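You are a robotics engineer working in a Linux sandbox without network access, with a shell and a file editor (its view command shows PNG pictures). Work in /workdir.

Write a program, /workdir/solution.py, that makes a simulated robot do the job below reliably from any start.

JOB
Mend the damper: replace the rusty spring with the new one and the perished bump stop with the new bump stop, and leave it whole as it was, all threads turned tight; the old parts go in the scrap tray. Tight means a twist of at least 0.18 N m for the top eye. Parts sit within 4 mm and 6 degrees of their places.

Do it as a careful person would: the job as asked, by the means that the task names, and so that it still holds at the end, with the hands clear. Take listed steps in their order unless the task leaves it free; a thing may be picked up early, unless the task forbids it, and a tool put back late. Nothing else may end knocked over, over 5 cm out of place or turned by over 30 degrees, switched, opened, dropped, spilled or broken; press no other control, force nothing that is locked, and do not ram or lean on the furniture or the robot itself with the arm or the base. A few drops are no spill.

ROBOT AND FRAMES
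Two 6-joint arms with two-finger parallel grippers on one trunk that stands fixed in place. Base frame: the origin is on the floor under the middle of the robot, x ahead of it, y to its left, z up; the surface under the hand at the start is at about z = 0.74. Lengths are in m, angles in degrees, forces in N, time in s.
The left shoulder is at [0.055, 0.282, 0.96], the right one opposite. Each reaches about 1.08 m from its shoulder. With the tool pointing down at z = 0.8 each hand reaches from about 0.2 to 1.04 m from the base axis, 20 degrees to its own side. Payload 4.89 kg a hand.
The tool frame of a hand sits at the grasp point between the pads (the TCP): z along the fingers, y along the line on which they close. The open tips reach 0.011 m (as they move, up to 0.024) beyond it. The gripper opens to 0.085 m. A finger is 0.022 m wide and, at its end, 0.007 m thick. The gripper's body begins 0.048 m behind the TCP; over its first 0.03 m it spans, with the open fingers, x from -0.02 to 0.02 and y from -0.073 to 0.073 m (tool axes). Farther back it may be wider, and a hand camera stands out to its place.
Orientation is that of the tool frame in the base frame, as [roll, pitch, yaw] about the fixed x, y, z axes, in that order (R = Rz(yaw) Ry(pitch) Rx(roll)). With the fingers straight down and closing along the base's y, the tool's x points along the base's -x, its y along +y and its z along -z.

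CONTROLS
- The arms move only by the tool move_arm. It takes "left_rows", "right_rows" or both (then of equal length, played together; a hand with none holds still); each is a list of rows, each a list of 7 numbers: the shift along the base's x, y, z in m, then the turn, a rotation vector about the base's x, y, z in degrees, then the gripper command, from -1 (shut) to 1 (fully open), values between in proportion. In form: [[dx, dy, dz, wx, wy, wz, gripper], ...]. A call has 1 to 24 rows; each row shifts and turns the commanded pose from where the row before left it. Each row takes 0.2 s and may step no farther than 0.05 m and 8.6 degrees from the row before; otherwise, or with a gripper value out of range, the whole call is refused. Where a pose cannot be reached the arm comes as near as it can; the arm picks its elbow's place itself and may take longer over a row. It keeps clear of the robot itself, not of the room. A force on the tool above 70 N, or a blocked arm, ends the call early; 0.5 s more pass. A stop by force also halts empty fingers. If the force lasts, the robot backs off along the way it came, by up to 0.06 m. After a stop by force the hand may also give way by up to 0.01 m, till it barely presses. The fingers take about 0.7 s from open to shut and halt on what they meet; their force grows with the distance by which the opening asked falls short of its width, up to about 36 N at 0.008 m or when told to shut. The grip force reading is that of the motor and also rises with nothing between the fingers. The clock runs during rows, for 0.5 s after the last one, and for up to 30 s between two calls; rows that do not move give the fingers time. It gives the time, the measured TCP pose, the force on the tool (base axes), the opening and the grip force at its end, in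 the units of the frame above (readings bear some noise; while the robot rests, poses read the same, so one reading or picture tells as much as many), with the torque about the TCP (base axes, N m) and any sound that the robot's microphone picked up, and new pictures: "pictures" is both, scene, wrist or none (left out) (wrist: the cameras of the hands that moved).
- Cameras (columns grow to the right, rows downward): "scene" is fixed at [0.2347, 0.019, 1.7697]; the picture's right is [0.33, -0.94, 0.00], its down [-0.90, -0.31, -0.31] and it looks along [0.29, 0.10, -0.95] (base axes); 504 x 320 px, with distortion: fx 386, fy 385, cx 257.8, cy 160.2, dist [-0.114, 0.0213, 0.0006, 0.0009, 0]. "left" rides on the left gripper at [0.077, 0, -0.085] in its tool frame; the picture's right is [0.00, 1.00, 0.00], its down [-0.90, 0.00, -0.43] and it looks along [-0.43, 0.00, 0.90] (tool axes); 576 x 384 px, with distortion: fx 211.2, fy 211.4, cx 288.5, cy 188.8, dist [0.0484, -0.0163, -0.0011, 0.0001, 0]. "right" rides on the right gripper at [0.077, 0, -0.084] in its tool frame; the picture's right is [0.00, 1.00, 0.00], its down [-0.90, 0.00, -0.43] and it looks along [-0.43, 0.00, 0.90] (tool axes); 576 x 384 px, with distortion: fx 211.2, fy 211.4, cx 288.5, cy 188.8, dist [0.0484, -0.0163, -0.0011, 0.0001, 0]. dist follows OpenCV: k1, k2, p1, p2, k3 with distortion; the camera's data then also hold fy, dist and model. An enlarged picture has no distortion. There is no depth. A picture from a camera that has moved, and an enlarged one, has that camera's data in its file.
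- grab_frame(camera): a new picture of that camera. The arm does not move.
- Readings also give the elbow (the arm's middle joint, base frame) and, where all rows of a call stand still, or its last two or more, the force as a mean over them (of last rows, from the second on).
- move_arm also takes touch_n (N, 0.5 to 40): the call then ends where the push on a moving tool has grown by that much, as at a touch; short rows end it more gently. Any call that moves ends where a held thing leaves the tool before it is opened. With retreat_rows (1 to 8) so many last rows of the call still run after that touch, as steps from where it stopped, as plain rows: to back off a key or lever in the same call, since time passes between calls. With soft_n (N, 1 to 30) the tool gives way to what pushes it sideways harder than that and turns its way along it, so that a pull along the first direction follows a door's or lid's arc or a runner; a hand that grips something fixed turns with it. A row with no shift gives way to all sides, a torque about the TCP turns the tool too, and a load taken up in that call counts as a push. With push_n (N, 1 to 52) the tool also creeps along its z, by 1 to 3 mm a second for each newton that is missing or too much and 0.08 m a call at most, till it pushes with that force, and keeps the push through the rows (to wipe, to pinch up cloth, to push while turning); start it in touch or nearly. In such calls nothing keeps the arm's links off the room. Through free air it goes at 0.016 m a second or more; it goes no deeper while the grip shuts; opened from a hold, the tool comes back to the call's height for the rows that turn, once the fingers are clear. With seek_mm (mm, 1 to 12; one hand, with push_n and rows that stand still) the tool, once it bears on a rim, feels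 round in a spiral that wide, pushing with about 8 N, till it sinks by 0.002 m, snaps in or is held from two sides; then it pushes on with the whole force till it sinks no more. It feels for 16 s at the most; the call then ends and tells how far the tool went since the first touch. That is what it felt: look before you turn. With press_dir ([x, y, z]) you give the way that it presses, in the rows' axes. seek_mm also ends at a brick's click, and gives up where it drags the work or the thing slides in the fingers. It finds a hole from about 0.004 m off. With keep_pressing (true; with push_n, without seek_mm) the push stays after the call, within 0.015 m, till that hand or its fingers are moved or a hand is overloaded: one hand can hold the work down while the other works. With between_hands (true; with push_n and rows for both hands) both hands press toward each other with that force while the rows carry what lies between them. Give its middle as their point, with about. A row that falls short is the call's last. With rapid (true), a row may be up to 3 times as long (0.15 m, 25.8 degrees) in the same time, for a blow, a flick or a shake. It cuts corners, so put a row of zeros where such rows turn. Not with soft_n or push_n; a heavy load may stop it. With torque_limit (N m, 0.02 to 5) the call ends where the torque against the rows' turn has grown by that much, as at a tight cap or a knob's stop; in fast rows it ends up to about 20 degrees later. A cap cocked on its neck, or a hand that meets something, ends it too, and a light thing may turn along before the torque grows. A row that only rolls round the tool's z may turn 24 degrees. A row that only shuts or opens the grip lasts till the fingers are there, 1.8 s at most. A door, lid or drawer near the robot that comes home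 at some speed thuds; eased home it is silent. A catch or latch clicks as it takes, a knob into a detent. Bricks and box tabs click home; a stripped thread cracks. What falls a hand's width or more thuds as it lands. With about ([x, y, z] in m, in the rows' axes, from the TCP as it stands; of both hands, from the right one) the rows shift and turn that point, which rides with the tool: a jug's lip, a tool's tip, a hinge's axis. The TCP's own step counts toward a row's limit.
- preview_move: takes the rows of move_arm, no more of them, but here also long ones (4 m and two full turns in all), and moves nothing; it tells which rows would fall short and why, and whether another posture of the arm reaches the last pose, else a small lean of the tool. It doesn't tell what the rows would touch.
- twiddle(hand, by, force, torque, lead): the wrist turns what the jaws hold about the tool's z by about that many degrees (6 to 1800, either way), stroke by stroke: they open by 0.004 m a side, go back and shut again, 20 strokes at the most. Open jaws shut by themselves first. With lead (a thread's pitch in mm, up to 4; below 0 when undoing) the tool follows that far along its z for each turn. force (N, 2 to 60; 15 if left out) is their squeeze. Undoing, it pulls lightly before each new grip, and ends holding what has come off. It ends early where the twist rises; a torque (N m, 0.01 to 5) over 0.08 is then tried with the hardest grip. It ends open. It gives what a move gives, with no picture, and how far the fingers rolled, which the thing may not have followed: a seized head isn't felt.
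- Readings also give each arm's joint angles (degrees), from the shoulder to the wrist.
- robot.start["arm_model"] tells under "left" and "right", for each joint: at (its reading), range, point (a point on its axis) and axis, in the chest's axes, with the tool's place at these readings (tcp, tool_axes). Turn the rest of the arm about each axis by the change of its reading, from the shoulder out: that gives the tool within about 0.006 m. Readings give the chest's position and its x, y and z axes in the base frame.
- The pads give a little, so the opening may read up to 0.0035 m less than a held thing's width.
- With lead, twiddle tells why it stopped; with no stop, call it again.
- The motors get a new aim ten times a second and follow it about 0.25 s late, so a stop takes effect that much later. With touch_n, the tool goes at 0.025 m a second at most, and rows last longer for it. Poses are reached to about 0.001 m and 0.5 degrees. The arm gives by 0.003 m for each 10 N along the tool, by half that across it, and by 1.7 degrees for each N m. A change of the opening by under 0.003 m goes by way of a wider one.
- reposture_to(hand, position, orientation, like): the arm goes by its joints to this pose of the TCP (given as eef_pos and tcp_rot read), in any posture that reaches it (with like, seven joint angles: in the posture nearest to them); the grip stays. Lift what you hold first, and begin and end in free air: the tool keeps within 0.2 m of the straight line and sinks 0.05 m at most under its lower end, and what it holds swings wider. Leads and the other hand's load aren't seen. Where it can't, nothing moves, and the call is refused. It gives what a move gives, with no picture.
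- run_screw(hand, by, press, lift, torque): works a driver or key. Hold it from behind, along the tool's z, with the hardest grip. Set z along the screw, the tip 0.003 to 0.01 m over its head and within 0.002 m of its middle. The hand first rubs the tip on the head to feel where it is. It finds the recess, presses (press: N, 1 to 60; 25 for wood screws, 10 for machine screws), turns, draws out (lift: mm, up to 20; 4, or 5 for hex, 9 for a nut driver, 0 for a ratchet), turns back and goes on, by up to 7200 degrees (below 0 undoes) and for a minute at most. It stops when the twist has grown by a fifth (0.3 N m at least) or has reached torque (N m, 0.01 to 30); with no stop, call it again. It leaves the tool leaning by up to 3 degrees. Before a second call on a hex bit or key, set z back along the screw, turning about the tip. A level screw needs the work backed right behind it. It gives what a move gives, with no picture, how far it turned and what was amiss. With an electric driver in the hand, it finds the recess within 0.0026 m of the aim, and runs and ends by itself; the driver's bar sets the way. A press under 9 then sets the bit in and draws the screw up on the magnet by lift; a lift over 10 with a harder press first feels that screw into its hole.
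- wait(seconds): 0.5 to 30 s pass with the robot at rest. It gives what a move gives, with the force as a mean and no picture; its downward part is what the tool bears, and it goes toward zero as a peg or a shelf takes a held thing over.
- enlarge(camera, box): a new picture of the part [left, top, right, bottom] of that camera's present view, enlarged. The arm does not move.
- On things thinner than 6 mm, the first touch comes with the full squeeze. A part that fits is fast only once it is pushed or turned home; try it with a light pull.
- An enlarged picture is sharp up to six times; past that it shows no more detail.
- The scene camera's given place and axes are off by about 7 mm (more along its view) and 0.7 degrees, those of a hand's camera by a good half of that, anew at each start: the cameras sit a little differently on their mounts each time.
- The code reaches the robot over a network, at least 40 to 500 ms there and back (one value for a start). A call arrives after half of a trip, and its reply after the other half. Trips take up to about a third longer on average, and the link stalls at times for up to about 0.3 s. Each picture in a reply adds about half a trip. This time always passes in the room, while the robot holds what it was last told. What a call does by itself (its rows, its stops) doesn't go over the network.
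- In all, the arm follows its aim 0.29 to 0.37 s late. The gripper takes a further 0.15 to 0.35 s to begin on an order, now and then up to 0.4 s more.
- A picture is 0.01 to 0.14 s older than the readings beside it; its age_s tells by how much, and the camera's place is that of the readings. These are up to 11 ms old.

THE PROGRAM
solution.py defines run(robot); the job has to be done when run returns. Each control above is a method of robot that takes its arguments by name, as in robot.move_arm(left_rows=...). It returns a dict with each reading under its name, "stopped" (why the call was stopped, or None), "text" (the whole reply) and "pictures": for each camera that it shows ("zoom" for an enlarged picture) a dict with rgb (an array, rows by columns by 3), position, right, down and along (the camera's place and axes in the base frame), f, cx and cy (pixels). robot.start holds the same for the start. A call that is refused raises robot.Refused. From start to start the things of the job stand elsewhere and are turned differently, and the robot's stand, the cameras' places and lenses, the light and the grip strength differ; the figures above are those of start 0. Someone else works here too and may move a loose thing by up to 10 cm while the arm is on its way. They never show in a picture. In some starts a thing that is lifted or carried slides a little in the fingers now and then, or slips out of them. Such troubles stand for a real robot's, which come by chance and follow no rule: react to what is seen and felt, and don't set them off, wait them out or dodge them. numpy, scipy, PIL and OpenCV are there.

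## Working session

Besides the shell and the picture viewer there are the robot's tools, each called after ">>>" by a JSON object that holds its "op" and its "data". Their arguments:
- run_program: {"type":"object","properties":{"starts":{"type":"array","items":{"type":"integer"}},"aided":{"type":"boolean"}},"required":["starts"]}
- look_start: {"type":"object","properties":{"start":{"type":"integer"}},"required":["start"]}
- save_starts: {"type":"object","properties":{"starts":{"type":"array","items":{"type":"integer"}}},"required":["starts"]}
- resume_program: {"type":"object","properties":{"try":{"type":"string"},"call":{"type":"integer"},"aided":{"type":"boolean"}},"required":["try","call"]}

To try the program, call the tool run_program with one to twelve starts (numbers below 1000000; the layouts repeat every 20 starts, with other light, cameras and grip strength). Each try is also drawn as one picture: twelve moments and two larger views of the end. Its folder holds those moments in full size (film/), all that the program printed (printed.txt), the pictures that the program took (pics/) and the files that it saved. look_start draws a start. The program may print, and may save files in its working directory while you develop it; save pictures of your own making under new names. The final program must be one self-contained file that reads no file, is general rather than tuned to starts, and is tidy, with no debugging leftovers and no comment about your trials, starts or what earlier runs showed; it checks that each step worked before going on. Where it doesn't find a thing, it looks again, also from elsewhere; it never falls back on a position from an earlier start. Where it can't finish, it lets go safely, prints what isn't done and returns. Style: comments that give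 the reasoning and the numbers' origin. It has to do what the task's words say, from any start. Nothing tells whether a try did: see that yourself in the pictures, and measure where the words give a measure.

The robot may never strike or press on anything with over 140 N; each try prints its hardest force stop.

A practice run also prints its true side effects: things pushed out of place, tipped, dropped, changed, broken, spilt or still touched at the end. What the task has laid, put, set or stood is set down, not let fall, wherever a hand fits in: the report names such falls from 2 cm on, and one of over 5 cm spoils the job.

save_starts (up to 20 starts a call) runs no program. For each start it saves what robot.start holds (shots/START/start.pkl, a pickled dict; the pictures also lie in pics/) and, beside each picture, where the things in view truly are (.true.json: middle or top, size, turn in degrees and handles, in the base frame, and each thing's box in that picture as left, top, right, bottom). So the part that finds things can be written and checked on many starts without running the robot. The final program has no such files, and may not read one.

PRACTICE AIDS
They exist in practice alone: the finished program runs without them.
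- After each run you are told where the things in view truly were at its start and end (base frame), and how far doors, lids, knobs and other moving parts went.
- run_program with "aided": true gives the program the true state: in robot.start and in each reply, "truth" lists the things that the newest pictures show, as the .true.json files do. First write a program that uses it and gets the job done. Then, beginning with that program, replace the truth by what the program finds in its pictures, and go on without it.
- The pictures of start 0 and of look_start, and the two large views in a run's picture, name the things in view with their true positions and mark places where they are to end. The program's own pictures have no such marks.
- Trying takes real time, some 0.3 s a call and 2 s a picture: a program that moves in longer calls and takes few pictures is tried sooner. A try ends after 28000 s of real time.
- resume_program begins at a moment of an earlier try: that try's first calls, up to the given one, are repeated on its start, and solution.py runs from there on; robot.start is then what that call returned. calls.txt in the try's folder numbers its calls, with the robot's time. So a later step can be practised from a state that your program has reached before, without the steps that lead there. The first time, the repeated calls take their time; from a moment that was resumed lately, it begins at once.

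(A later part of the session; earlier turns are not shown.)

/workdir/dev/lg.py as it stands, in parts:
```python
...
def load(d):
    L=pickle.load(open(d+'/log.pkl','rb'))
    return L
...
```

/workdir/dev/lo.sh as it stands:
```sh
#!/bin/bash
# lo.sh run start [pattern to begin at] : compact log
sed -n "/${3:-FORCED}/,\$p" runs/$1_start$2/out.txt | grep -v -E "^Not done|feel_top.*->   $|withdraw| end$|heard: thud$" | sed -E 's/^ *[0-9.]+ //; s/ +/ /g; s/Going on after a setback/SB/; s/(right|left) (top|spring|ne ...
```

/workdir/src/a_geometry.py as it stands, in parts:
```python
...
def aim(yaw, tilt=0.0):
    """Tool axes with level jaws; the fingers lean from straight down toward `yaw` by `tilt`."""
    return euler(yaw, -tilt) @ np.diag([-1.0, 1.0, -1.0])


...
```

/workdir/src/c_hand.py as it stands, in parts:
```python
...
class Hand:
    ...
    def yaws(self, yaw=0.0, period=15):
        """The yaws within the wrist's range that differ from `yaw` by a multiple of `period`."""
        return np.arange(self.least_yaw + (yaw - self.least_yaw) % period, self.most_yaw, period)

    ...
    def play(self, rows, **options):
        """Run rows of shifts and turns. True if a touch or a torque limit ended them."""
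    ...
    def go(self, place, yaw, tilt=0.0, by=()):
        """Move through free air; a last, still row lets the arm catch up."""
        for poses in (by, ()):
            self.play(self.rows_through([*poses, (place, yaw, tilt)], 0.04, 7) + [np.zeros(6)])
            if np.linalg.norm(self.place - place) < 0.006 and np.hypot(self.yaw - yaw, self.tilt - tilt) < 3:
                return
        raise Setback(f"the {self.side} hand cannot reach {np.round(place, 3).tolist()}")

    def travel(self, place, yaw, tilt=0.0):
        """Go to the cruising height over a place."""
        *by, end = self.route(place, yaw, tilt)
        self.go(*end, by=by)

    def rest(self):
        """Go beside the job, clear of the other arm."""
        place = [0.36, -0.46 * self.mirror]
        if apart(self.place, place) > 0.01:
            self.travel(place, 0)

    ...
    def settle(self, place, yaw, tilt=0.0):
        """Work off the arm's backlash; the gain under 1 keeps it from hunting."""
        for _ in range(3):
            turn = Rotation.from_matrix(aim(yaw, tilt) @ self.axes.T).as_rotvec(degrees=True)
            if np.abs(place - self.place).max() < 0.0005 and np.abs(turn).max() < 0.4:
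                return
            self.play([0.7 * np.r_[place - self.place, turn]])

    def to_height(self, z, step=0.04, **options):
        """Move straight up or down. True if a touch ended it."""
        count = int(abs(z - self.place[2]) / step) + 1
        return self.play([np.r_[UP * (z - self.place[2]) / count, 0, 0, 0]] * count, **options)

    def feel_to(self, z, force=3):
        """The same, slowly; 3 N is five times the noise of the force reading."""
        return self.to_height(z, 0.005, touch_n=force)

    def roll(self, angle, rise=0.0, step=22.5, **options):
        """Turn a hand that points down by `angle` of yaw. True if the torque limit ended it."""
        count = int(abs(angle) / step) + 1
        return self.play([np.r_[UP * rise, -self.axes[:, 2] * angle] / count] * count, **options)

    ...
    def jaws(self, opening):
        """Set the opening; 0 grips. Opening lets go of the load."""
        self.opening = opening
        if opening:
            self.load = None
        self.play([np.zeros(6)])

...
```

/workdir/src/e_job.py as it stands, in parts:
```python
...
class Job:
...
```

```bash
cd /workdir && echo == 117; dev/lo.sh 024 117 "move right new spring" | tail -24; awk '{printf "%s:%s%s ", $1,int($2),substr($4,1,1)} ' runs/023_start103/calls.txt | cut -c1-99999 | tr ' ' '\n' | sed -n '430,620p' | tr '\n' ' '
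```

```text
== 117
#339 thread_on right spring guide 90 -> 0.0006 xy [-0.9 2.5] 
#347 feel_top right spring guide 0.0030 -> -0.0000 
#347 > move right shroud
#351 search right shroud -> True err [ 1.2 -0.7 -0.2] rest [0. 0.] tilt 0 q 0.73@0 0.33@90 0.32@90 
#352 choose right shroud -> G([ 448.2 -172.7 796. ] y-45 t0 o66 d0 p1) 
#363 take right shroud -> w 0.0441 
#370 >> the right tool went since the first touch: [-0.0014, 0.0022, -0.0667] | stopped in row 3 (right hand): it sank and bears again, or is held fro
#372 >> the right tool went since the first touch: [0.0001, 0.0011, -0.0076] | stopped in row 3 (right hand): it sank and bears again, or is held from
#373 thread_on right shroud 90 -> -0.0002 xy [-0.6 2.5] 
#379 feel_top right shroud 0.0030 -> 0.0001 
#379 > move right top eye
#383 search right top eye -> True err [ 0.9 -1.1 -0. ] rest [0. 0.] tilt 0 yaw -0.0 q 0.80@0 0.71@0 0.51@94 
#384 choose right top eye -> G([ 590.9 -278.1 770. ] y-90 t0 o45 d0 p1) 
#397 take right top eye -> w 0.0175 
#404 >> the right tool went since the first touch: [0, 0, -0.0001] | stopped in row 3 (right hand): it sank and bears again, or is held from two sides
#404 thread_on right top eye 114.4554 -> 0.0046 xy [-1.4 2. ] 
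#447 turn_in right -65.5446 -> True yaw -64.9 T -0.1 z 0.9614 
#457 tighten right -> True yaw -88.7 T 0.46 
#465 feel_top right top eye 0.0030 -> 0.0000 
#465 > check_tray 
#470 search left scrap tray -> True err [-0.7 0.1 0. ] rest [0. 0.] tilt 0 yaw -0.1 q 0.94@0 0.94@0 
#474 search left rusty spring -> True err [1. 0.1 0.4] rest [90. 0.] tilt 90 q 0.58@90 0.16@0 
#478 search left old bump stop -> True err [0.1 0.3 0. ] rest [0. 0.] tilt 0 q 0.79@0 0.71@90 0.71@90 
The damper is mended and the old parts are in the tray.
430:812m 431:830m 432:831m 433:833m 434:834m 435:835m 436:837m 437:838m 438:839m 439:840m 440:842m 441:843m 442:845m 443:847m 444:848m 445:849m 446:850m 447:851m 448:852m 449:855m 450:856m 451:860m 452:861e 453:861p 454:864m 455:865m 456:869m 457:870m 458:871m 459:873m 460:876m 461:877m 462:880m 463:880p 464:885m 465:888m 466:889m 467:890m 468:891m 469:893m 470:895m 471:897m 472:899m 473:902m 474:902p 475:907m 476:908m 477:909m 478:910m 479:913m 480:914m 481:915m 482:917m 483:919m 484:921m 485:923m 486:926m 487:926p 488:931m 489:932m 490:933m 491:934m 492:937m 493:938m 494:939m 495:940m 496:942m 497:944m 498:946m 499:948m 500:951m 501:951p 502:955m 503:956m 504:959m 505:960m 506:961m 507:962m 508:964m 509:966m 510:968m 511:970m 512:973m 513:973p 514:978m 515:981m 516:982m 517:984m 518:985m 519:988m 520:991m 521:991e 522:995m 523:995e 524:998m 525:999e 526:1003m 527:1003e 528:1004p 529:1007m 530:1007g 531:1009m 532:1010m 533:1014m 534:1014e 535:1015m 536:1016m 537:1019m 538:1020m 539:1021e 540:1022m 541:1025m 542:1025p 543:1031m 544:1036m 545:1036g 546:1038m 547:1039m 548:1040m 549:1041m 550:1047m 551:1048m 552:1050m 553:1052m 554:1054m 555:1060m 556:1063m 557:1063e 558:1067m 559:1067e 560:1070m 561:1070e 562:1074m 563:1074e 564:1075p 565:1078m 566:1079g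 567:1080m 568:1081m 569:1082m 570:1083m 571:1086m 572:1087e 573:1088m 574:1091m 575:1092m 576:1094m 577:1095m 578:1095e 579:1097m 580:1099m 581:1105m 582:1107m 583:1108m 584:1109m 585:1110m 586:1112m 587:1119m 588:1122m 589:1123m 590:1124m 591:1126m 592:1128m 593:1130m 594:1131m 595:1132m 596:1136m 597:1138m 598:1140m 599:1141m 600:1143m 601:1144m 602:1145m 603:1146m 604:1149m 605:1151m 606:1154m 607:1155m 608:1156m 609:1157m 610:1158m 611:1160m 612:1163m 613:1165m 614:1168m 615:1169m 616:1170m 617:1171m 618:1173m 619:1176m 620:1178m 
```

```bash
cd /workdir && cut -c1-120 runs/023_start103/printed.txt | head -4; grep -A12 "take right shroud -> w 0.0443" runs/024_start106/out.txt | cut -c1-250; awk '{printf "%s:%s%s ", $1,int($2),substr($4,1,1)} ' runs/023_start103/calls.txt | tr ' ' '\n' | sed -n '400,431p' | tr '\n' ' '; ls runs/023_start103/pics | awk -F_ '$1>400' | grep png | tr '\n' ' ' | cut -c1-600; ls runs/023_start103/pics | tail -3
```

```text
Going on after a setback: the right hand was stopped: stopped in row 3 (right hand): the force on the tool passed its li
Going on after a setback: the right hand was stopped: stopped in row 3 (right hand): the force on the tool passed its li
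Going on after a setback: the right hand was stopped: stopped in row 3 (right hand): the force on the tool passed its li
Going on after a setback: the right hand was stopped: stopped in row 3 (right hand): the force on the tool passed its li
400:760m 401:761m 402:762m 403:765m 404:766m 405:769m 406:769e 407:773m 408:774e 409:774p 410:777m 411:777g 412:779m 413:780m 414:781m 415:782m 416:785m 417:785e 418:786m 419:790m 420:791m 421:792m 422:792e 423:794m 424:797m 425:803m 426:806m 427:807m 428:808m 429:809m 430:812m 431:830m 419_zoom.png 421_zoom.png 424_right.png 431_zoom.png 434_zoom.png 459_zoom.png 461_zoom.png 464_right.png 470_zoom.png 475_zoom.png 507_zoom.png 578_zoom.png 580_zoom.png 582_zoom.png 585_zoom.png 588_right.png 592_zoom.png 597_zoom.png 603_right.png 616_zoom.png 618_zoom.png 620_zoom.png 622_zoom.png 625_right.png 631_zoom.png 637_zoom.png 728_zoom.png 730_zoom.png 732_zoom.png 734_zoom.png 736_zoom.png 738_zoom.png 
736_zoom.png
738_zoom.json
738_zoom.png
```

```bash
cd /workdir && grep -A9 -E "thread_on right shroud" runs/024_start106/out.txt | cut -c1-200; python -c "
import cv2,numpy as np,json
ims=[cv2.resize(cv2.imread(f'runs/023_start103/pics/{n}_zoom.png'),(432,288)) for n in (470,475,507)]
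b=[cv2.resize(cv2.imread(f'runs/023_start103/film/{n}.png'),(432,288)) for n in ('08_728s','09_902s','10_1060s')]
cv2.imwrite('pics/v.png',np.vstack([np.hstack(ims),np.hstack(b)]))
print(json.load(open('runs/023_start103/pics/507_zoom.json')))"
```

```text
 720.4 #414   thread_on right shroud 90 -> -0.0001 xy [-0.  -0.4] 
 727.3 #419   feel_top right shroud 0.0030 ->   
 734.7 #423     candidates shroud 0.2500 0.2700 ->  [] true [0.606, -0.015, 0.893] 
 741.3 #427     candidates shroud 0.2500 0.2700 ->  [] true [0.606, -0.015, 0.893] 
 749.0 #431     candidates shroud 0.2500 0.2700 ->  [] true [0.606, -0.015, 0.893] 
 760.8 #436     candidates shroud 0.2500 0.2700 ->  [] true [0.606, -0.015, 0.893] 
 773.2 #442     candidates shroud 0.2500 0.2700 ->  [] true [0.606, -0.015, 0.893] 
 783.8 #447     candidates shroud 0.2500 0.2700 ->  [] true [0.606, -0.015, 0.893] 
 794.2 #452     candidates shroud 0.2500 0.2700 ->  [] true [0.606, -0.015, 0.893] 
 804.6 #457     candidates shroud 0.2500 0.2700 ->  [] true [0.606, -0.015, 0.893] 
{'position': [0.6079, -0.1166, 1.1061], 'right': [-0.0035, 1.0, -0.0014], 'down': [0.9064, 0.0038, 0.4224], 'along': [0.4224, 0.0002, -0.9064], 'f': 565.8, 'cx': 273.7, 'cy': 494.9, 'age_s': 0.102}
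```

View /workdir/pics/v.png

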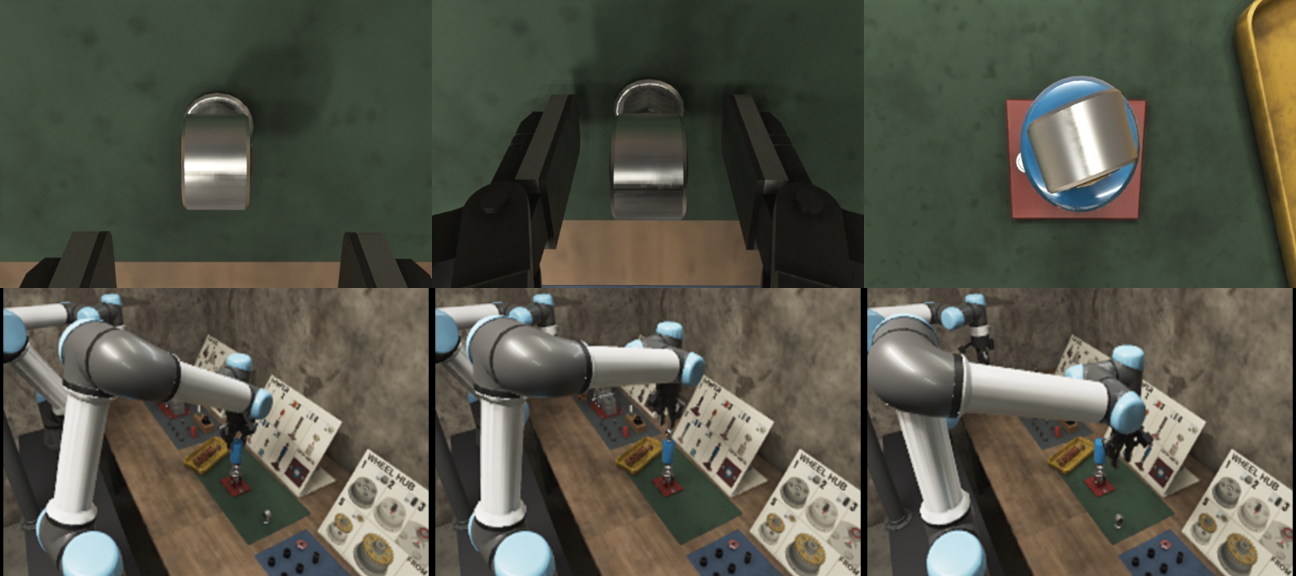

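```bash
cd /workdir && cat > solution.py <<'EOF'
def run(robot):
    s=robot.start
    print(s['text'][:900].replace('\n',' | '))
    print([ (t['name'],t.get('centre'),t.get('tilt'),t.get('yaw')) for t in s.get('truth') or [] if t['name'] in('top eye','blue shroud')])
    r=robot.grab_frame(camera='right')
    print([ (t['name'],t.get('centre'),t.get('tilt'),t.get('yaw')) for t in r.get('truth') or [] if t['name'] in('top eye','blue shroud')])
    robot.enlarge(camera='right',box=[188,180,388,313])
EOF
cut -c1-100 runs/023_start103/printed.txt | cat -n | sed -n '5,8p'
```

```text
     5	Going on after a setback: the right hand was stopped: stopped in row 3 (right hand): the force on th
     6	Going on after a setback: the top eye slipped out of the fingers.
     7	Going on after a setback: the right hand was stopped: stopped in row 6 (right hand): the force on th
     8	Going on after a setback: the right hand was stopped: stopped in row 6 (right hand): the force on th
```

>>> {"op": "resume_program", "data": {"try": "023_start103", "call": 431, "aided": true}}

```text
start 103: the program ran to its end; ended at 831 s after 2 calls; force stops 1, the hardest at 70 N; side effects: dp eye is still touched; picture: runs/025_start103/film.png
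truly, at the start (base frame, m): new bump stop middle [0.72, -0.17, 0.75], turned 72.0 degrees; new spring middle [0.657, -0.217, 0.799], turned 131.0 degrees; blue shroud middle [0.605, -0.115, 0.893], turned -90.0 degrees; top eye middle [0.605, -0.115, 0.952], turned -90.0 degrees; rusty spring middle [0.605, -0.115, 0.861], turned -90.0 degrees; scrap top [0.593, 0.079, 0.744], turned -66.0 degrees; rubber bush middle [0.525, -0.455, 0.751], turned -90.0 degrees; rubber bush middle [0.583, -0.455, 0.751], turned -90.0 degrees
truly, at the end (base frame, m): new bump stop middle [0.606, -0.115, 0.885], turned -75.0 degrees; new spring middle [0.606, -0.114, 0.861], turned -113.0 degrees; blue shroud middle [0.604, -0.115, 0.893], turned 179.0 degrees; top eye middle [0.605, -0.115, 0.957], turned -70.0 degrees; rusty spring middle [0.572, 0.075, 0.761], turned 114.0 degrees; perished bump stop middle [0.656, 0.109, 0.754], turned -21.0 degrees; scrap top [0.593, 0.078, 0.744], turned -66.0 degrees; scrap tray middle [0.593, 0.078, 0.755], turned -66.0 degrees; damper leaflet middle [0.872, -0.075, 0.873], turned -91.0 degrees; head nut middle [0.54, 0.39, 0.749], turned -90.0 degrees; head nut middle [0.54, 0.34, 0.749], turned -90.0 degrees; head nut middle [0.54, 0.29, 0.749], turned -90.0 degrees; hollow dowel middle [0.605, 0.375, 0.748], turned -90.0 degrees; head nut middle [0.54, 0.24, 0.749], turned -90.0 degrees; hollow dowel middle [0.605, 0.315, 0.748], turned -90.0 degrees; head gasket middle [0.545, 0.7, 0.759], turned -90.0 degrees
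t: 830.6 | left_eef_pos: [0.3602, 0.4598, 1.023] | left_tcp_rot: [180.0, -0.2, -179.9] | left_force: [0.3, -0.2, -0.3] | left_mean force: [-0.05, 0.08, 0.1] | left_torque: [0.02, 0.0, 0.01] | left_grip_width: 0.0377 | left_grasp_force: 0.0 | left_joint angles: [-33.7, -30.3, 0.0, 129.4, 98.9, 90.1, -33.6] | left_elbow: [-0.1147, 0.295, 1.326] | right_eef_pos: [0.6051, -0.1144, 0.967] | right_tcp_rot: [178.7, -0.8, -69.9] | right_force: [-6.6, -2.0, 3.3] | right_mean force: [1.2, 0.93, 6.8] | right_torque: [0.09, -0.12, 0.01] | right_grip_width: 0.0178 | right_grasp_force: 42.8 | right_joint angles: [17.3, 21.0, 0.0, 90.7, 110.6, 90.9, -92.8] | right_elbow: [0.2031, -0.3691, 1.3566] | right joints allow a turn about the tool's z of: [260.0, -80.0] | the right tool went since the first touch: [0.0001, 0.0001, -0.0013] | chest position: [-0.0004, -0.0001, 0.9598] | chest axes: [[1.0, 0.0, 0.0003], [0.0, 1.0, 0.0001], [-0.0003, -0.000
[('blue shroud', [0.604, -0.115, 0.893], 0, 179.0), ('top eye', [0.605, -0.115, 0.957], 0, -70.0)]
[('blue shroud', [0.604, -0.115, 0.893], 0, 179.0), ('top eye', [0.605, -0.115, 0.957], 0, -70.0)]
```

```bash
cd /workdir && cat > solution.py <<'EOF'
def run(robot):
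    s=robot.start
    print([l for l in s['text'].split('\n') if not l.startswith(('left','chest'))])
    r=robot.grab_frame(camera='right')
    print([ (t['name'],t.get('centre'),t.get('tilt'),t.get('yaw')) for t in r.get('truth') or [] if t['name'] in('top eye','blue shroud')])
    robot.enlarge(camera='right',box=[188,180,388,313])
EOF
```

```text
(no output)
```

>>> {"op": "resume_program", "data": {"try": "023_start103", "call": 460, "aided": true}}

```text
start 103: the program ran to its end; ended at 877 s after 2 calls; force stops 7, the hardest at 80 N; side effects: none; picture: runs/026_start103/film.png
truly, at the start (base frame, m): new bump stop middle [0.72, -0.17, 0.75], turned 72.0 degrees; new spring middle [0.657, -0.217, 0.799], turned 131.0 degrees; blue shroud middle [0.605, -0.115, 0.893], turned -90.0 degrees; top eye middle [0.605, -0.115, 0.952], turned -90.0 degrees; rusty spring middle [0.605, -0.115, 0.861], turned -90.0 degrees; scrap top [0.593, 0.079, 0.744], turned -66.0 degrees; rubber bush middle [0.525, -0.455, 0.751], turned -90.0 degrees; rubber bush middle [0.583, -0.455, 0.751], turned -90.0 degrees
truly, at the end (base frame, m): new spring middle [0.606, -0.114, 0.861], turned -113.0 degrees; blue shroud middle [0.604, -0.115, 0.893], turned 179.0 degrees; top eye middle [0.605, -0.115, 0.957], turned -62.0 degrees; rusty spring middle [0.572, 0.075, 0.761], turned 114.0 degrees; perished bump stop middle [0.656, 0.109, 0.754], turned -21.0 degrees; scrap top [0.593, 0.078, 0.744], turned -66.0 degrees; scrap tray middle [0.593, 0.078, 0.755], turned -66.0 degrees; damper leaflet middle [0.872, -0.075, 0.873], turned -91.0 degrees; head nut middle [0.54, 0.39, 0.749], turned -90.0 degrees; head nut middle [0.54,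 0.34, 0.749], turned -90.0 degrees; head nut middle [0.54, 0.29, 0.749], turned -90.0 degrees; hollow dowel middle [0.605, 0.375, 0.748], turned -90.0 degrees; head nut middle [0.54, 0.24, 0.749], turned -90.0 degrees; hollow dowel middle [0.605, 0.315, 0.748], turned -90.0 degrees; head gasket middle [0.545, 0.7, 0.759], turned -90.0 degrees; plug cap middle [0.605, 0.25, 0.764], turned -90.0 degrees
['t: 876.1', 'right_eef_pos: [0.6187, -0.0974, 0.9683]', 'right_tcp_rot: [179.8, 1.2, -144.9]', 'right_force: [3.1, 4.3, -1.8]', 'right_torque: [-0.01, 0.01, -0.01]', 'right_grip_width: 0.0', 'right_grasp_force: 35.1', 'right_joint angles: [17.8, 22.3, 0.0, 89.3, 112.8, 89.4, -17.4]', 'right_elbow: [0.2148, -0.3645, 1.3559]', "right joints allow a turn about the tool's z of: [190.0, -150.0]", 'stops so far: 7, the hardest at 80 N', 'stopped in row 6 (right hand): the force on the tool passed its limit at 80 N (the readings are from after the stop); the commanded pose is now the measured one']
[('blue shroud', [0.604, -0.115, 0.893], 0, 179.0), ('top eye', [0.605, -0.115, 0.957], 0, -62.0)]
```

```bash
cd /workdir && cat > solution.py <<'EOF'
def run(robot):
    s=robot.start
    f=lambda s:print([l for l in s['text'].split('\n') if not l.startswith(('left','chest','right_j','right_el','right j'))])
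    f(s)
    g=2*0.030/0.085-1
    z=s['right_eef_pos'][2]
    f(robot.move_arm(right_rows=[[0,0,(0.74+0.114+0.0775+0.0233-0.003-z)/7,0,0,0,g]]*7,touch_n=3))
    f(robot.wait(seconds=1))
EOF
sed -n '412,420p' runs/024_start106/calls.txt; grep -h "went since" runs/02[04]_*/out.txt -A1 | grep -B1 "thread_on right top eye" | sed -E 's/.*touch: (\[[^]]*\]).*hand\): (.{20}).*/\1 \2/; s/.*thread_on right top eye//' | grep -v '^--' | paste - -
```

```text
412 714.5 s move_arm
413 719.3 s move_arm
414 720.4 s move_arm
415 721.7 s move_arm
416 722.9 s move_arm
417 724.2 s move_arm
418 726.3 s move_arm
419 727.3 s move_arm
420 730.4 s move_arm
[0.0, 0.0, -0.0001] it sank and bears ag	 113.9765 -> 0.0051 xy [0.5 1.1] 
[0.0, 0.0001, 0.0] it sank and bears ag	 113.7730 -> 0.0074 xy [-0.5  1.1] 
[-0.0009, -0.003, -0.0008] it sank and bears ag	 113.1967 -> 0.0041 xy [-1.  -0.6] 
[0.0, 0.0, 0.0] it sank and bears ag	 113.5925 -> 0.0060 xy [-1.1 -0.1] 
[0.0, 0.0, 0.0] it sank and bears ag	 113.6230 -> 0.0057 xy [-0.   0.6] 
[-0.0001, -0.0001, 0.0] it sank and bears ag	 114.1040 -> 0.0089 xy [-0.7  0.9] 
[0.0001, 0.0001, -0.0001] it sank and bears ag	 113.2481 -> 0.0183 xy [ 0.6 -0. ] 
[0.0, 0.0, -0.0001] it sank and bears ag	 114.4554 -> 0.0046 xy [-1.4  2. ] 
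```

>>> {"op": "resume_program", "data": {"try": "024_start106", "call": 417}}

```text
start 106: the program ran to its end; ended at 728 s after 2 calls; force stops 0; side effects: dp shroud is still touched; picture: runs/027_start106/film.png
truly, at the start (base frame, m): new bump stop middle [0.701, 0.041, 0.75], turned 10.0 degrees; new spring middle [0.687, -0.239, 0.799], turned -157.0 degrees; blue shroud middle [0.605, -0.015, 0.893], turned -90.0 degrees; top eye middle [0.605, -0.015, 0.952], turned -90.0 degrees; rusty spring middle [0.605, -0.015, 0.861], turned -90.0 degrees; scrap top [0.533, 0.132, 0.744], turned -68.0 degrees
truly, at the end (base frame, m): new bump stop middle [0.606, -0.015, 0.885], turned 117.0 degrees; new spring middle [0.606, -0.015, 0.861], turned -19.0 degrees; blue shroud middle [0.606, -0.015, 0.893], turned -175.0 degrees; top eye middle [0.61, -0.156, 0.761], turned -90.0 degrees; rusty spring middle [0.51, 0.128, 0.761], turned 113.0 degrees; perished bump stop middle [0.601, 0.16, 0.754], turned -23.0 degrees; scrap top [0.533, 0.132, 0.744], turned -68.0 degrees; scrap tray middle [0.533, 0.132, 0.755], turned -68.0 degrees; damper leaflet middle [0.897, 0.01, 0.873], turned -88.0 degrees; head nut middle [0.54, 0.44, 0.749], turned -90.0 degrees; head nut middle [0.54, 0.49, 0.749], turned -90.0 degrees; head nut middle [0.54, 0.39, 0.749], turned -90.0 degrees; head nut middle [0.54, 0.34, 0.749], turned -90.0 degrees; hollow dowel middle [0.605, 0.475, 0.748], turned -90.0 degrees; plug cap middle [0.605, 0.35, 0.764], turned -90.0 degrees; spark plug middle [0.685, 0.455, 0.794], turned -90.0 degrees
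['t: 724.2', 'right_eef_pos: [0.6059, -0.0141, 0.9828]', 'right_tcp_rot: [-179.7, 0.0, -89.9]', 'right_force: [-0.4, 0.1, 0.7]', 'right_mean force: [-0.28, 0.34, 0.33]', 'right_torque: [0.03, 0.03, -0.02]', 'right_grip_width: 0.0304', 'right_grasp_force: 0.0']
['t: 726.3', 'right_eef_pos: [0.6069, -0.0137, 0.955]', 'right_tcp_rot: [-179.7, 0.0, -89.9]', 'right_force: [-0.9, -0.1, 0.0]', 'right_torque: [0.03, -0.01, -0.03]', 'right_grip_width: 0.0304', 'right_grasp_force: 0.2']
['t: 727.9', 'right_eef_pos: [0.6069, -0.0137, 0.955]', 'right_tcp_rot: [-179.7, 0.0, -89.9]', 'right_force: [0.2, 0.5, 0.8]', 'right_mean force: [0.03, 0.23, 0.68]', 'right_torque: [-0.03, 0.01, -0.01]', 'right_grip_width: 0.0304', 'right_grasp_force: 0.1']
```

```bash
cd /workdir && grep -E "> move right new bump|choose right (shroud|top|spring guide)" runs/024_start106/out.txt | cut -c1-120 | head -8; cat src/[a-e]_*.py > solution.py; cat >> solution.py <<'EOF'
def run(robot):
    job=Job(robot);h=job.right;job.left.rest()
    D=np.array([0.605,-0.015])
    h.opening=0.058
    h.travel(D+[-0.1,0],0)
    out=[]
    for dz in (.003,.003,.003,-.003,-.003,-.003,.005,-.005,.005,-.005):
        z=h.place[2];h.play([np.r_[0,0,dz,0,0,0]]);out.append(round((h.place[2]-z)*1e3,1))
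    print('backlash',out)
    # the rod seen in tool axes at angle a from +x (camera side), distance r; the hand stands in front-left of the rod
    for a in (180,150,120,90,60,30,0):
        res=[]
        for r in (0.03,0.04,0.045,0.05,0.055,0.06,0.07,0.08,0.09,0.10,0.11):
            best=None
            for yaw in h.yaws(0,5):
                p=D-(aim(yaw)@[r*np.cos(np.radians(a)),r*np.sin(np.radians(a)),0])[:2]
                e=np.linalg.norm((p-D)/r-[-1,0])
                if best is None or e<best[0]: best=(e,yaw,p)
            e,yaw,p=best
            if abs(yaw-h.yaw)>1: h.to_height(1.0)
            h.go(np.r_[p,0.99],yaw,by=[(np.r_[h.place[:2],0.99],h.yaw,0)]);h.settle(np.r_[p,0.99],yaw)
            t=h.feel_to(0.80)
            loc=(np.r_[D,0.939]-h.place)@h.axes*1e3
            res.append(f'{np.hypot(*loc[:2]):.0f}:{loc[2]:.0f}' if t else f'{np.hypot(*loc[:2]):.0f}:-')
            if not t: break
        print(a,' '.join(res))
    h.to_height(1.0)
EOF
```

```text
 215.4 #132   choose right top eye -> G([ 611.1 -154.3  770.1] y90 t0 o34 d0 p1)  
 259.6 #157   choose right shroud -> G([ 511.1 -139.3  796.1] y90 t0 o60 d0 p1)  
 305.5 #183   choose right spring guide -> G([ 581.1 -259.3  771.1] y90 t0 o52 d0 p1)  
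 448.1 #254  > move right new bump stop
 625.5 #355    choose right spring guide -> G([ 582.3 -259.4  771.1] y-45 t0 o58 d0 p1)  
 678.2 #390    choose right shroud -> G([ 511.9 -139.6  796.1] y-45 t0 o66 d0 p1)  
```

>>> {"op": "resume_program", "data": {"try": "024_start106", "call": 254}}

```text
start 106: the program ran to its end; ended at 953 s after 237 calls; force stops 0; side effects: none; picture: runs/028_start106/film.png
truly, at the start (base frame, m): new bump stop middle [0.701, 0.041, 0.75], turned 10.0 degrees; new spring middle [0.687, -0.239, 0.799], turned -157.0 degrees; blue shroud middle [0.605, -0.015, 0.893], turned -90.0 degrees; top eye middle [0.605, -0.015, 0.952], turned -90.0 degrees; rusty spring middle [0.605, -0.015, 0.861], turned -90.0 degrees; scrap top [0.533, 0.132, 0.744], turned -68.0 degrees
truly, at the end (base frame, m): new bump stop middle [0.701, 0.041, 0.75], turned 10.0 degrees; new spring middle [0.687, -0.239, 0.799], turned -157.0 degrees; spring guide middle [0.581, -0.259, 0.748], turned 60.0 degrees; blue shroud middle [0.51, -0.14, 0.779], turned 47.0 degrees; top eye middle [0.61, -0.156, 0.761], turned -90.0 degrees; rusty spring middle [0.51, 0.128, 0.761], turned 113.0 degrees; perished bump stop middle [0.601, 0.16, 0.754], turned -23.0 degrees; scrap top [0.533, 0.132, 0.744], turned -68.0 degrees; scrap tray middle [0.533, 0.132, 0.755], turned -68.0 degrees; head nut middle [0.54, 0.44, 0.749], turned -90.0 degrees; head nut middle [0.54, 0.49, 0.749], turned -90.0 degrees; head nut middle [0.54, 0.39, 0.749], turned -90.0 degrees; head nut middle [0.54, 0.34, 0.749], turned -90.0 degrees; hollow dowel middle [0.605, 0.475, 0.748], turned -90.0 degrees; hollow dowel middle [0.605, 0.415, 0.748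], turned -90.0 degrees; plug cap middle [0.605, 0.35, 0.764], turned -90.0 degrees
backlash [np.float64(3.3), np.float64(2.7), np.float64(3.2), np.float64(-3.2), np.float64(-2.2), np.float64(-2.9), np.float64(4.0), np.float64(-5.0), np.float64(5.2), np.float64(-5.1)]
180 30:-85 41:-85 45:-85 50:-85 57:-87 59:-
150 31:-103 41:-110 45:-
120 30:-32 40:-46 46:-85 50:-118 54:-118 61:-
90 29:17 40:15 45:9 50:-23 56:-26 60:-28 72:-95 79:-
60 32:-42 40:-45 46:-86 50:-118 56:-119 61:-
30 31:-104 41:-
0 31:-104 39:-109 44:-114 51:-111 55:-109 59:-107 67:-93 83:-85 90:-87 101:-
```

```bash
cd /workdir && cat src/[a-e]_*.py > solution.py; cat >> solution.py <<'EOF'
def run(robot):
    class P:
        start=robot.start;Refused=robot.Refused
        def move_arm(s,**k): s.r=robot.move_arm(**k);return s.r
    p=P();p.r=robot.start;job=Job(p);h=job.right;h.opening=0
    def show(tag): print(tag,'z',h.place[2],'yaw',round(h.yaw,1),'F',p.r['right_force'],'T',p.r['right_torque'][2],'w',h.width,(p.r['stopped'] or '')[:60])
    show('start');z=h.place[2];y=h.yaw
    def pull(tag,d=0.004):
        h.play([np.r_[0,0,d,0,0,0]]);show(tag);h.play([np.r_[0,0,-d,0,0,0]])
    pull('pull')
    h.feel_to(z-0.004,8);show('press 8')
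    h.jaws(0.045);h.to_height(z);h.jaws(0);pull('pull after regrip')
    h.roll(-10,step=5,push_n=4,torque_limit=0.1);show('in 10');pull('pull')
    for k in range(5):
        h.roll(6,step=3,torque_limit=0.2);show('back 6')
    pull('pull')
EOF
```

```text
(no output)
```

>>> {"op": "resume_program", "data": {"try": "023_start103", "call": 430}}

```text
start 103: the program ran to its end; ended at 835 s after 18 calls; force stops 0; side effects: dp eye is still touched; picture: runs/029_start103/film.png
truly, at the start (base frame, m): new bump stop middle [0.72, -0.17, 0.75], turned 72.0 degrees; new spring middle [0.657, -0.217, 0.799], turned 131.0 degrees; blue shroud middle [0.605, -0.115, 0.893], turned -90.0 degrees; top eye middle [0.605, -0.115, 0.952], turned -90.0 degrees; rusty spring middle [0.605, -0.115, 0.861], turned -90.0 degrees; scrap top [0.593, 0.079, 0.744], turned -66.0 degrees; rubber bush middle [0.525, -0.455, 0.751], turned -90.0 degrees; rubber bush middle [0.583, -0.455, 0.751], turned -90.0 degrees
truly, at the end (base frame, m): new bump stop middle [0.606, -0.115, 0.885], turned -75.0 degrees; new spring middle [0.606, -0.114, 0.861], turned -113.0 degrees; blue shroud middle [0.604, -0.115, 0.893], turned 179.0 degrees; top eye middle [0.606, -0.114, 0.958], turned -46.0 degrees; rusty spring middle [0.572, 0.075, 0.761], turned 114.0 degrees; perished bump stop middle [0.656, 0.109, 0.754], turned -21.0 degrees; scrap top [0.593, 0.078, 0.744], turned -66.0 degrees; scrap tray middle [0.593, 0.078, 0.755], turned -66.0 degrees; damper leaflet middle [0.872, -0.075, 0.873], turned -91.0 degrees; head nut middle [0.54, 0.39, 0.749], turned -90.0 degrees; head nut middle [0.54, 0.34, 0.749], turned -90.0 degrees; head nut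 middle [0.54, 0.29, 0.749], turned -90.0 degrees; hollow dowel middle [0.605, 0.375, 0.748], turned -90.0 degrees; head nut middle [0.54, 0.24, 0.749], turned -90.0 degrees; hollow dowel middle [0.605, 0.315, 0.748], turned -90.0 degrees; head gasket middle [0.545, 0.7, 0.759], turned -90.0 degrees
start z 0.9684 yaw 114.1 F [-1.4, -3.1, -3.4] T 0.05 w 0.0176 stopped in row 9 (right hand): the force on the tool changed
pull z 0.9737 yaw 114.1 F [-0.7, 0.2, -0.9] T 0.03 w 0.018 
press 8 z 0.9685 yaw 114.1 F [0.2, -0.6, 1.0] T 0.02 w 0.0175 stopped in row 2 (right hand): the force on the tool changed
pull after regrip z 0.9716 yaw 114.2 F [0.7, 0.6, -0.4] T 0.0 w 0.0178 
in 10 z 0.9684 yaw 104.0 F [-3.3, -3.0, 5.0] T -0.01 w 0.0182 
pull z 0.9695 yaw 103.9 F [-3.3, -1.5, -1.0] T 0.0 w 0.0182 
back 6 z 0.9683 yaw 109.9 F [-5.6, -1.1, 4.6] T 0.0 w 0.0182 
back 6 z 0.9683 yaw 116.0 F [-4.2, -3.0, 3.6] T -0.01 w 0.0182 
back 6 z 0.9683 yaw 121.8 F [-0.4, -0.4, 2.6] T -0.02 w 0.0175 
back 6 z 0.9683 yaw 127.9 F [-2.6, -2.7, 5.7] T -0.03 w 0.0175 
back 6 z 0.9683 yaw 133.7 F [-4.0, -3.3, 5.8] T 0.02 w 0.0175 
pull z 0.9694 yaw 133.7 F [-1.3, -1.8, -0.5] T -0.02 w 0.0175
```

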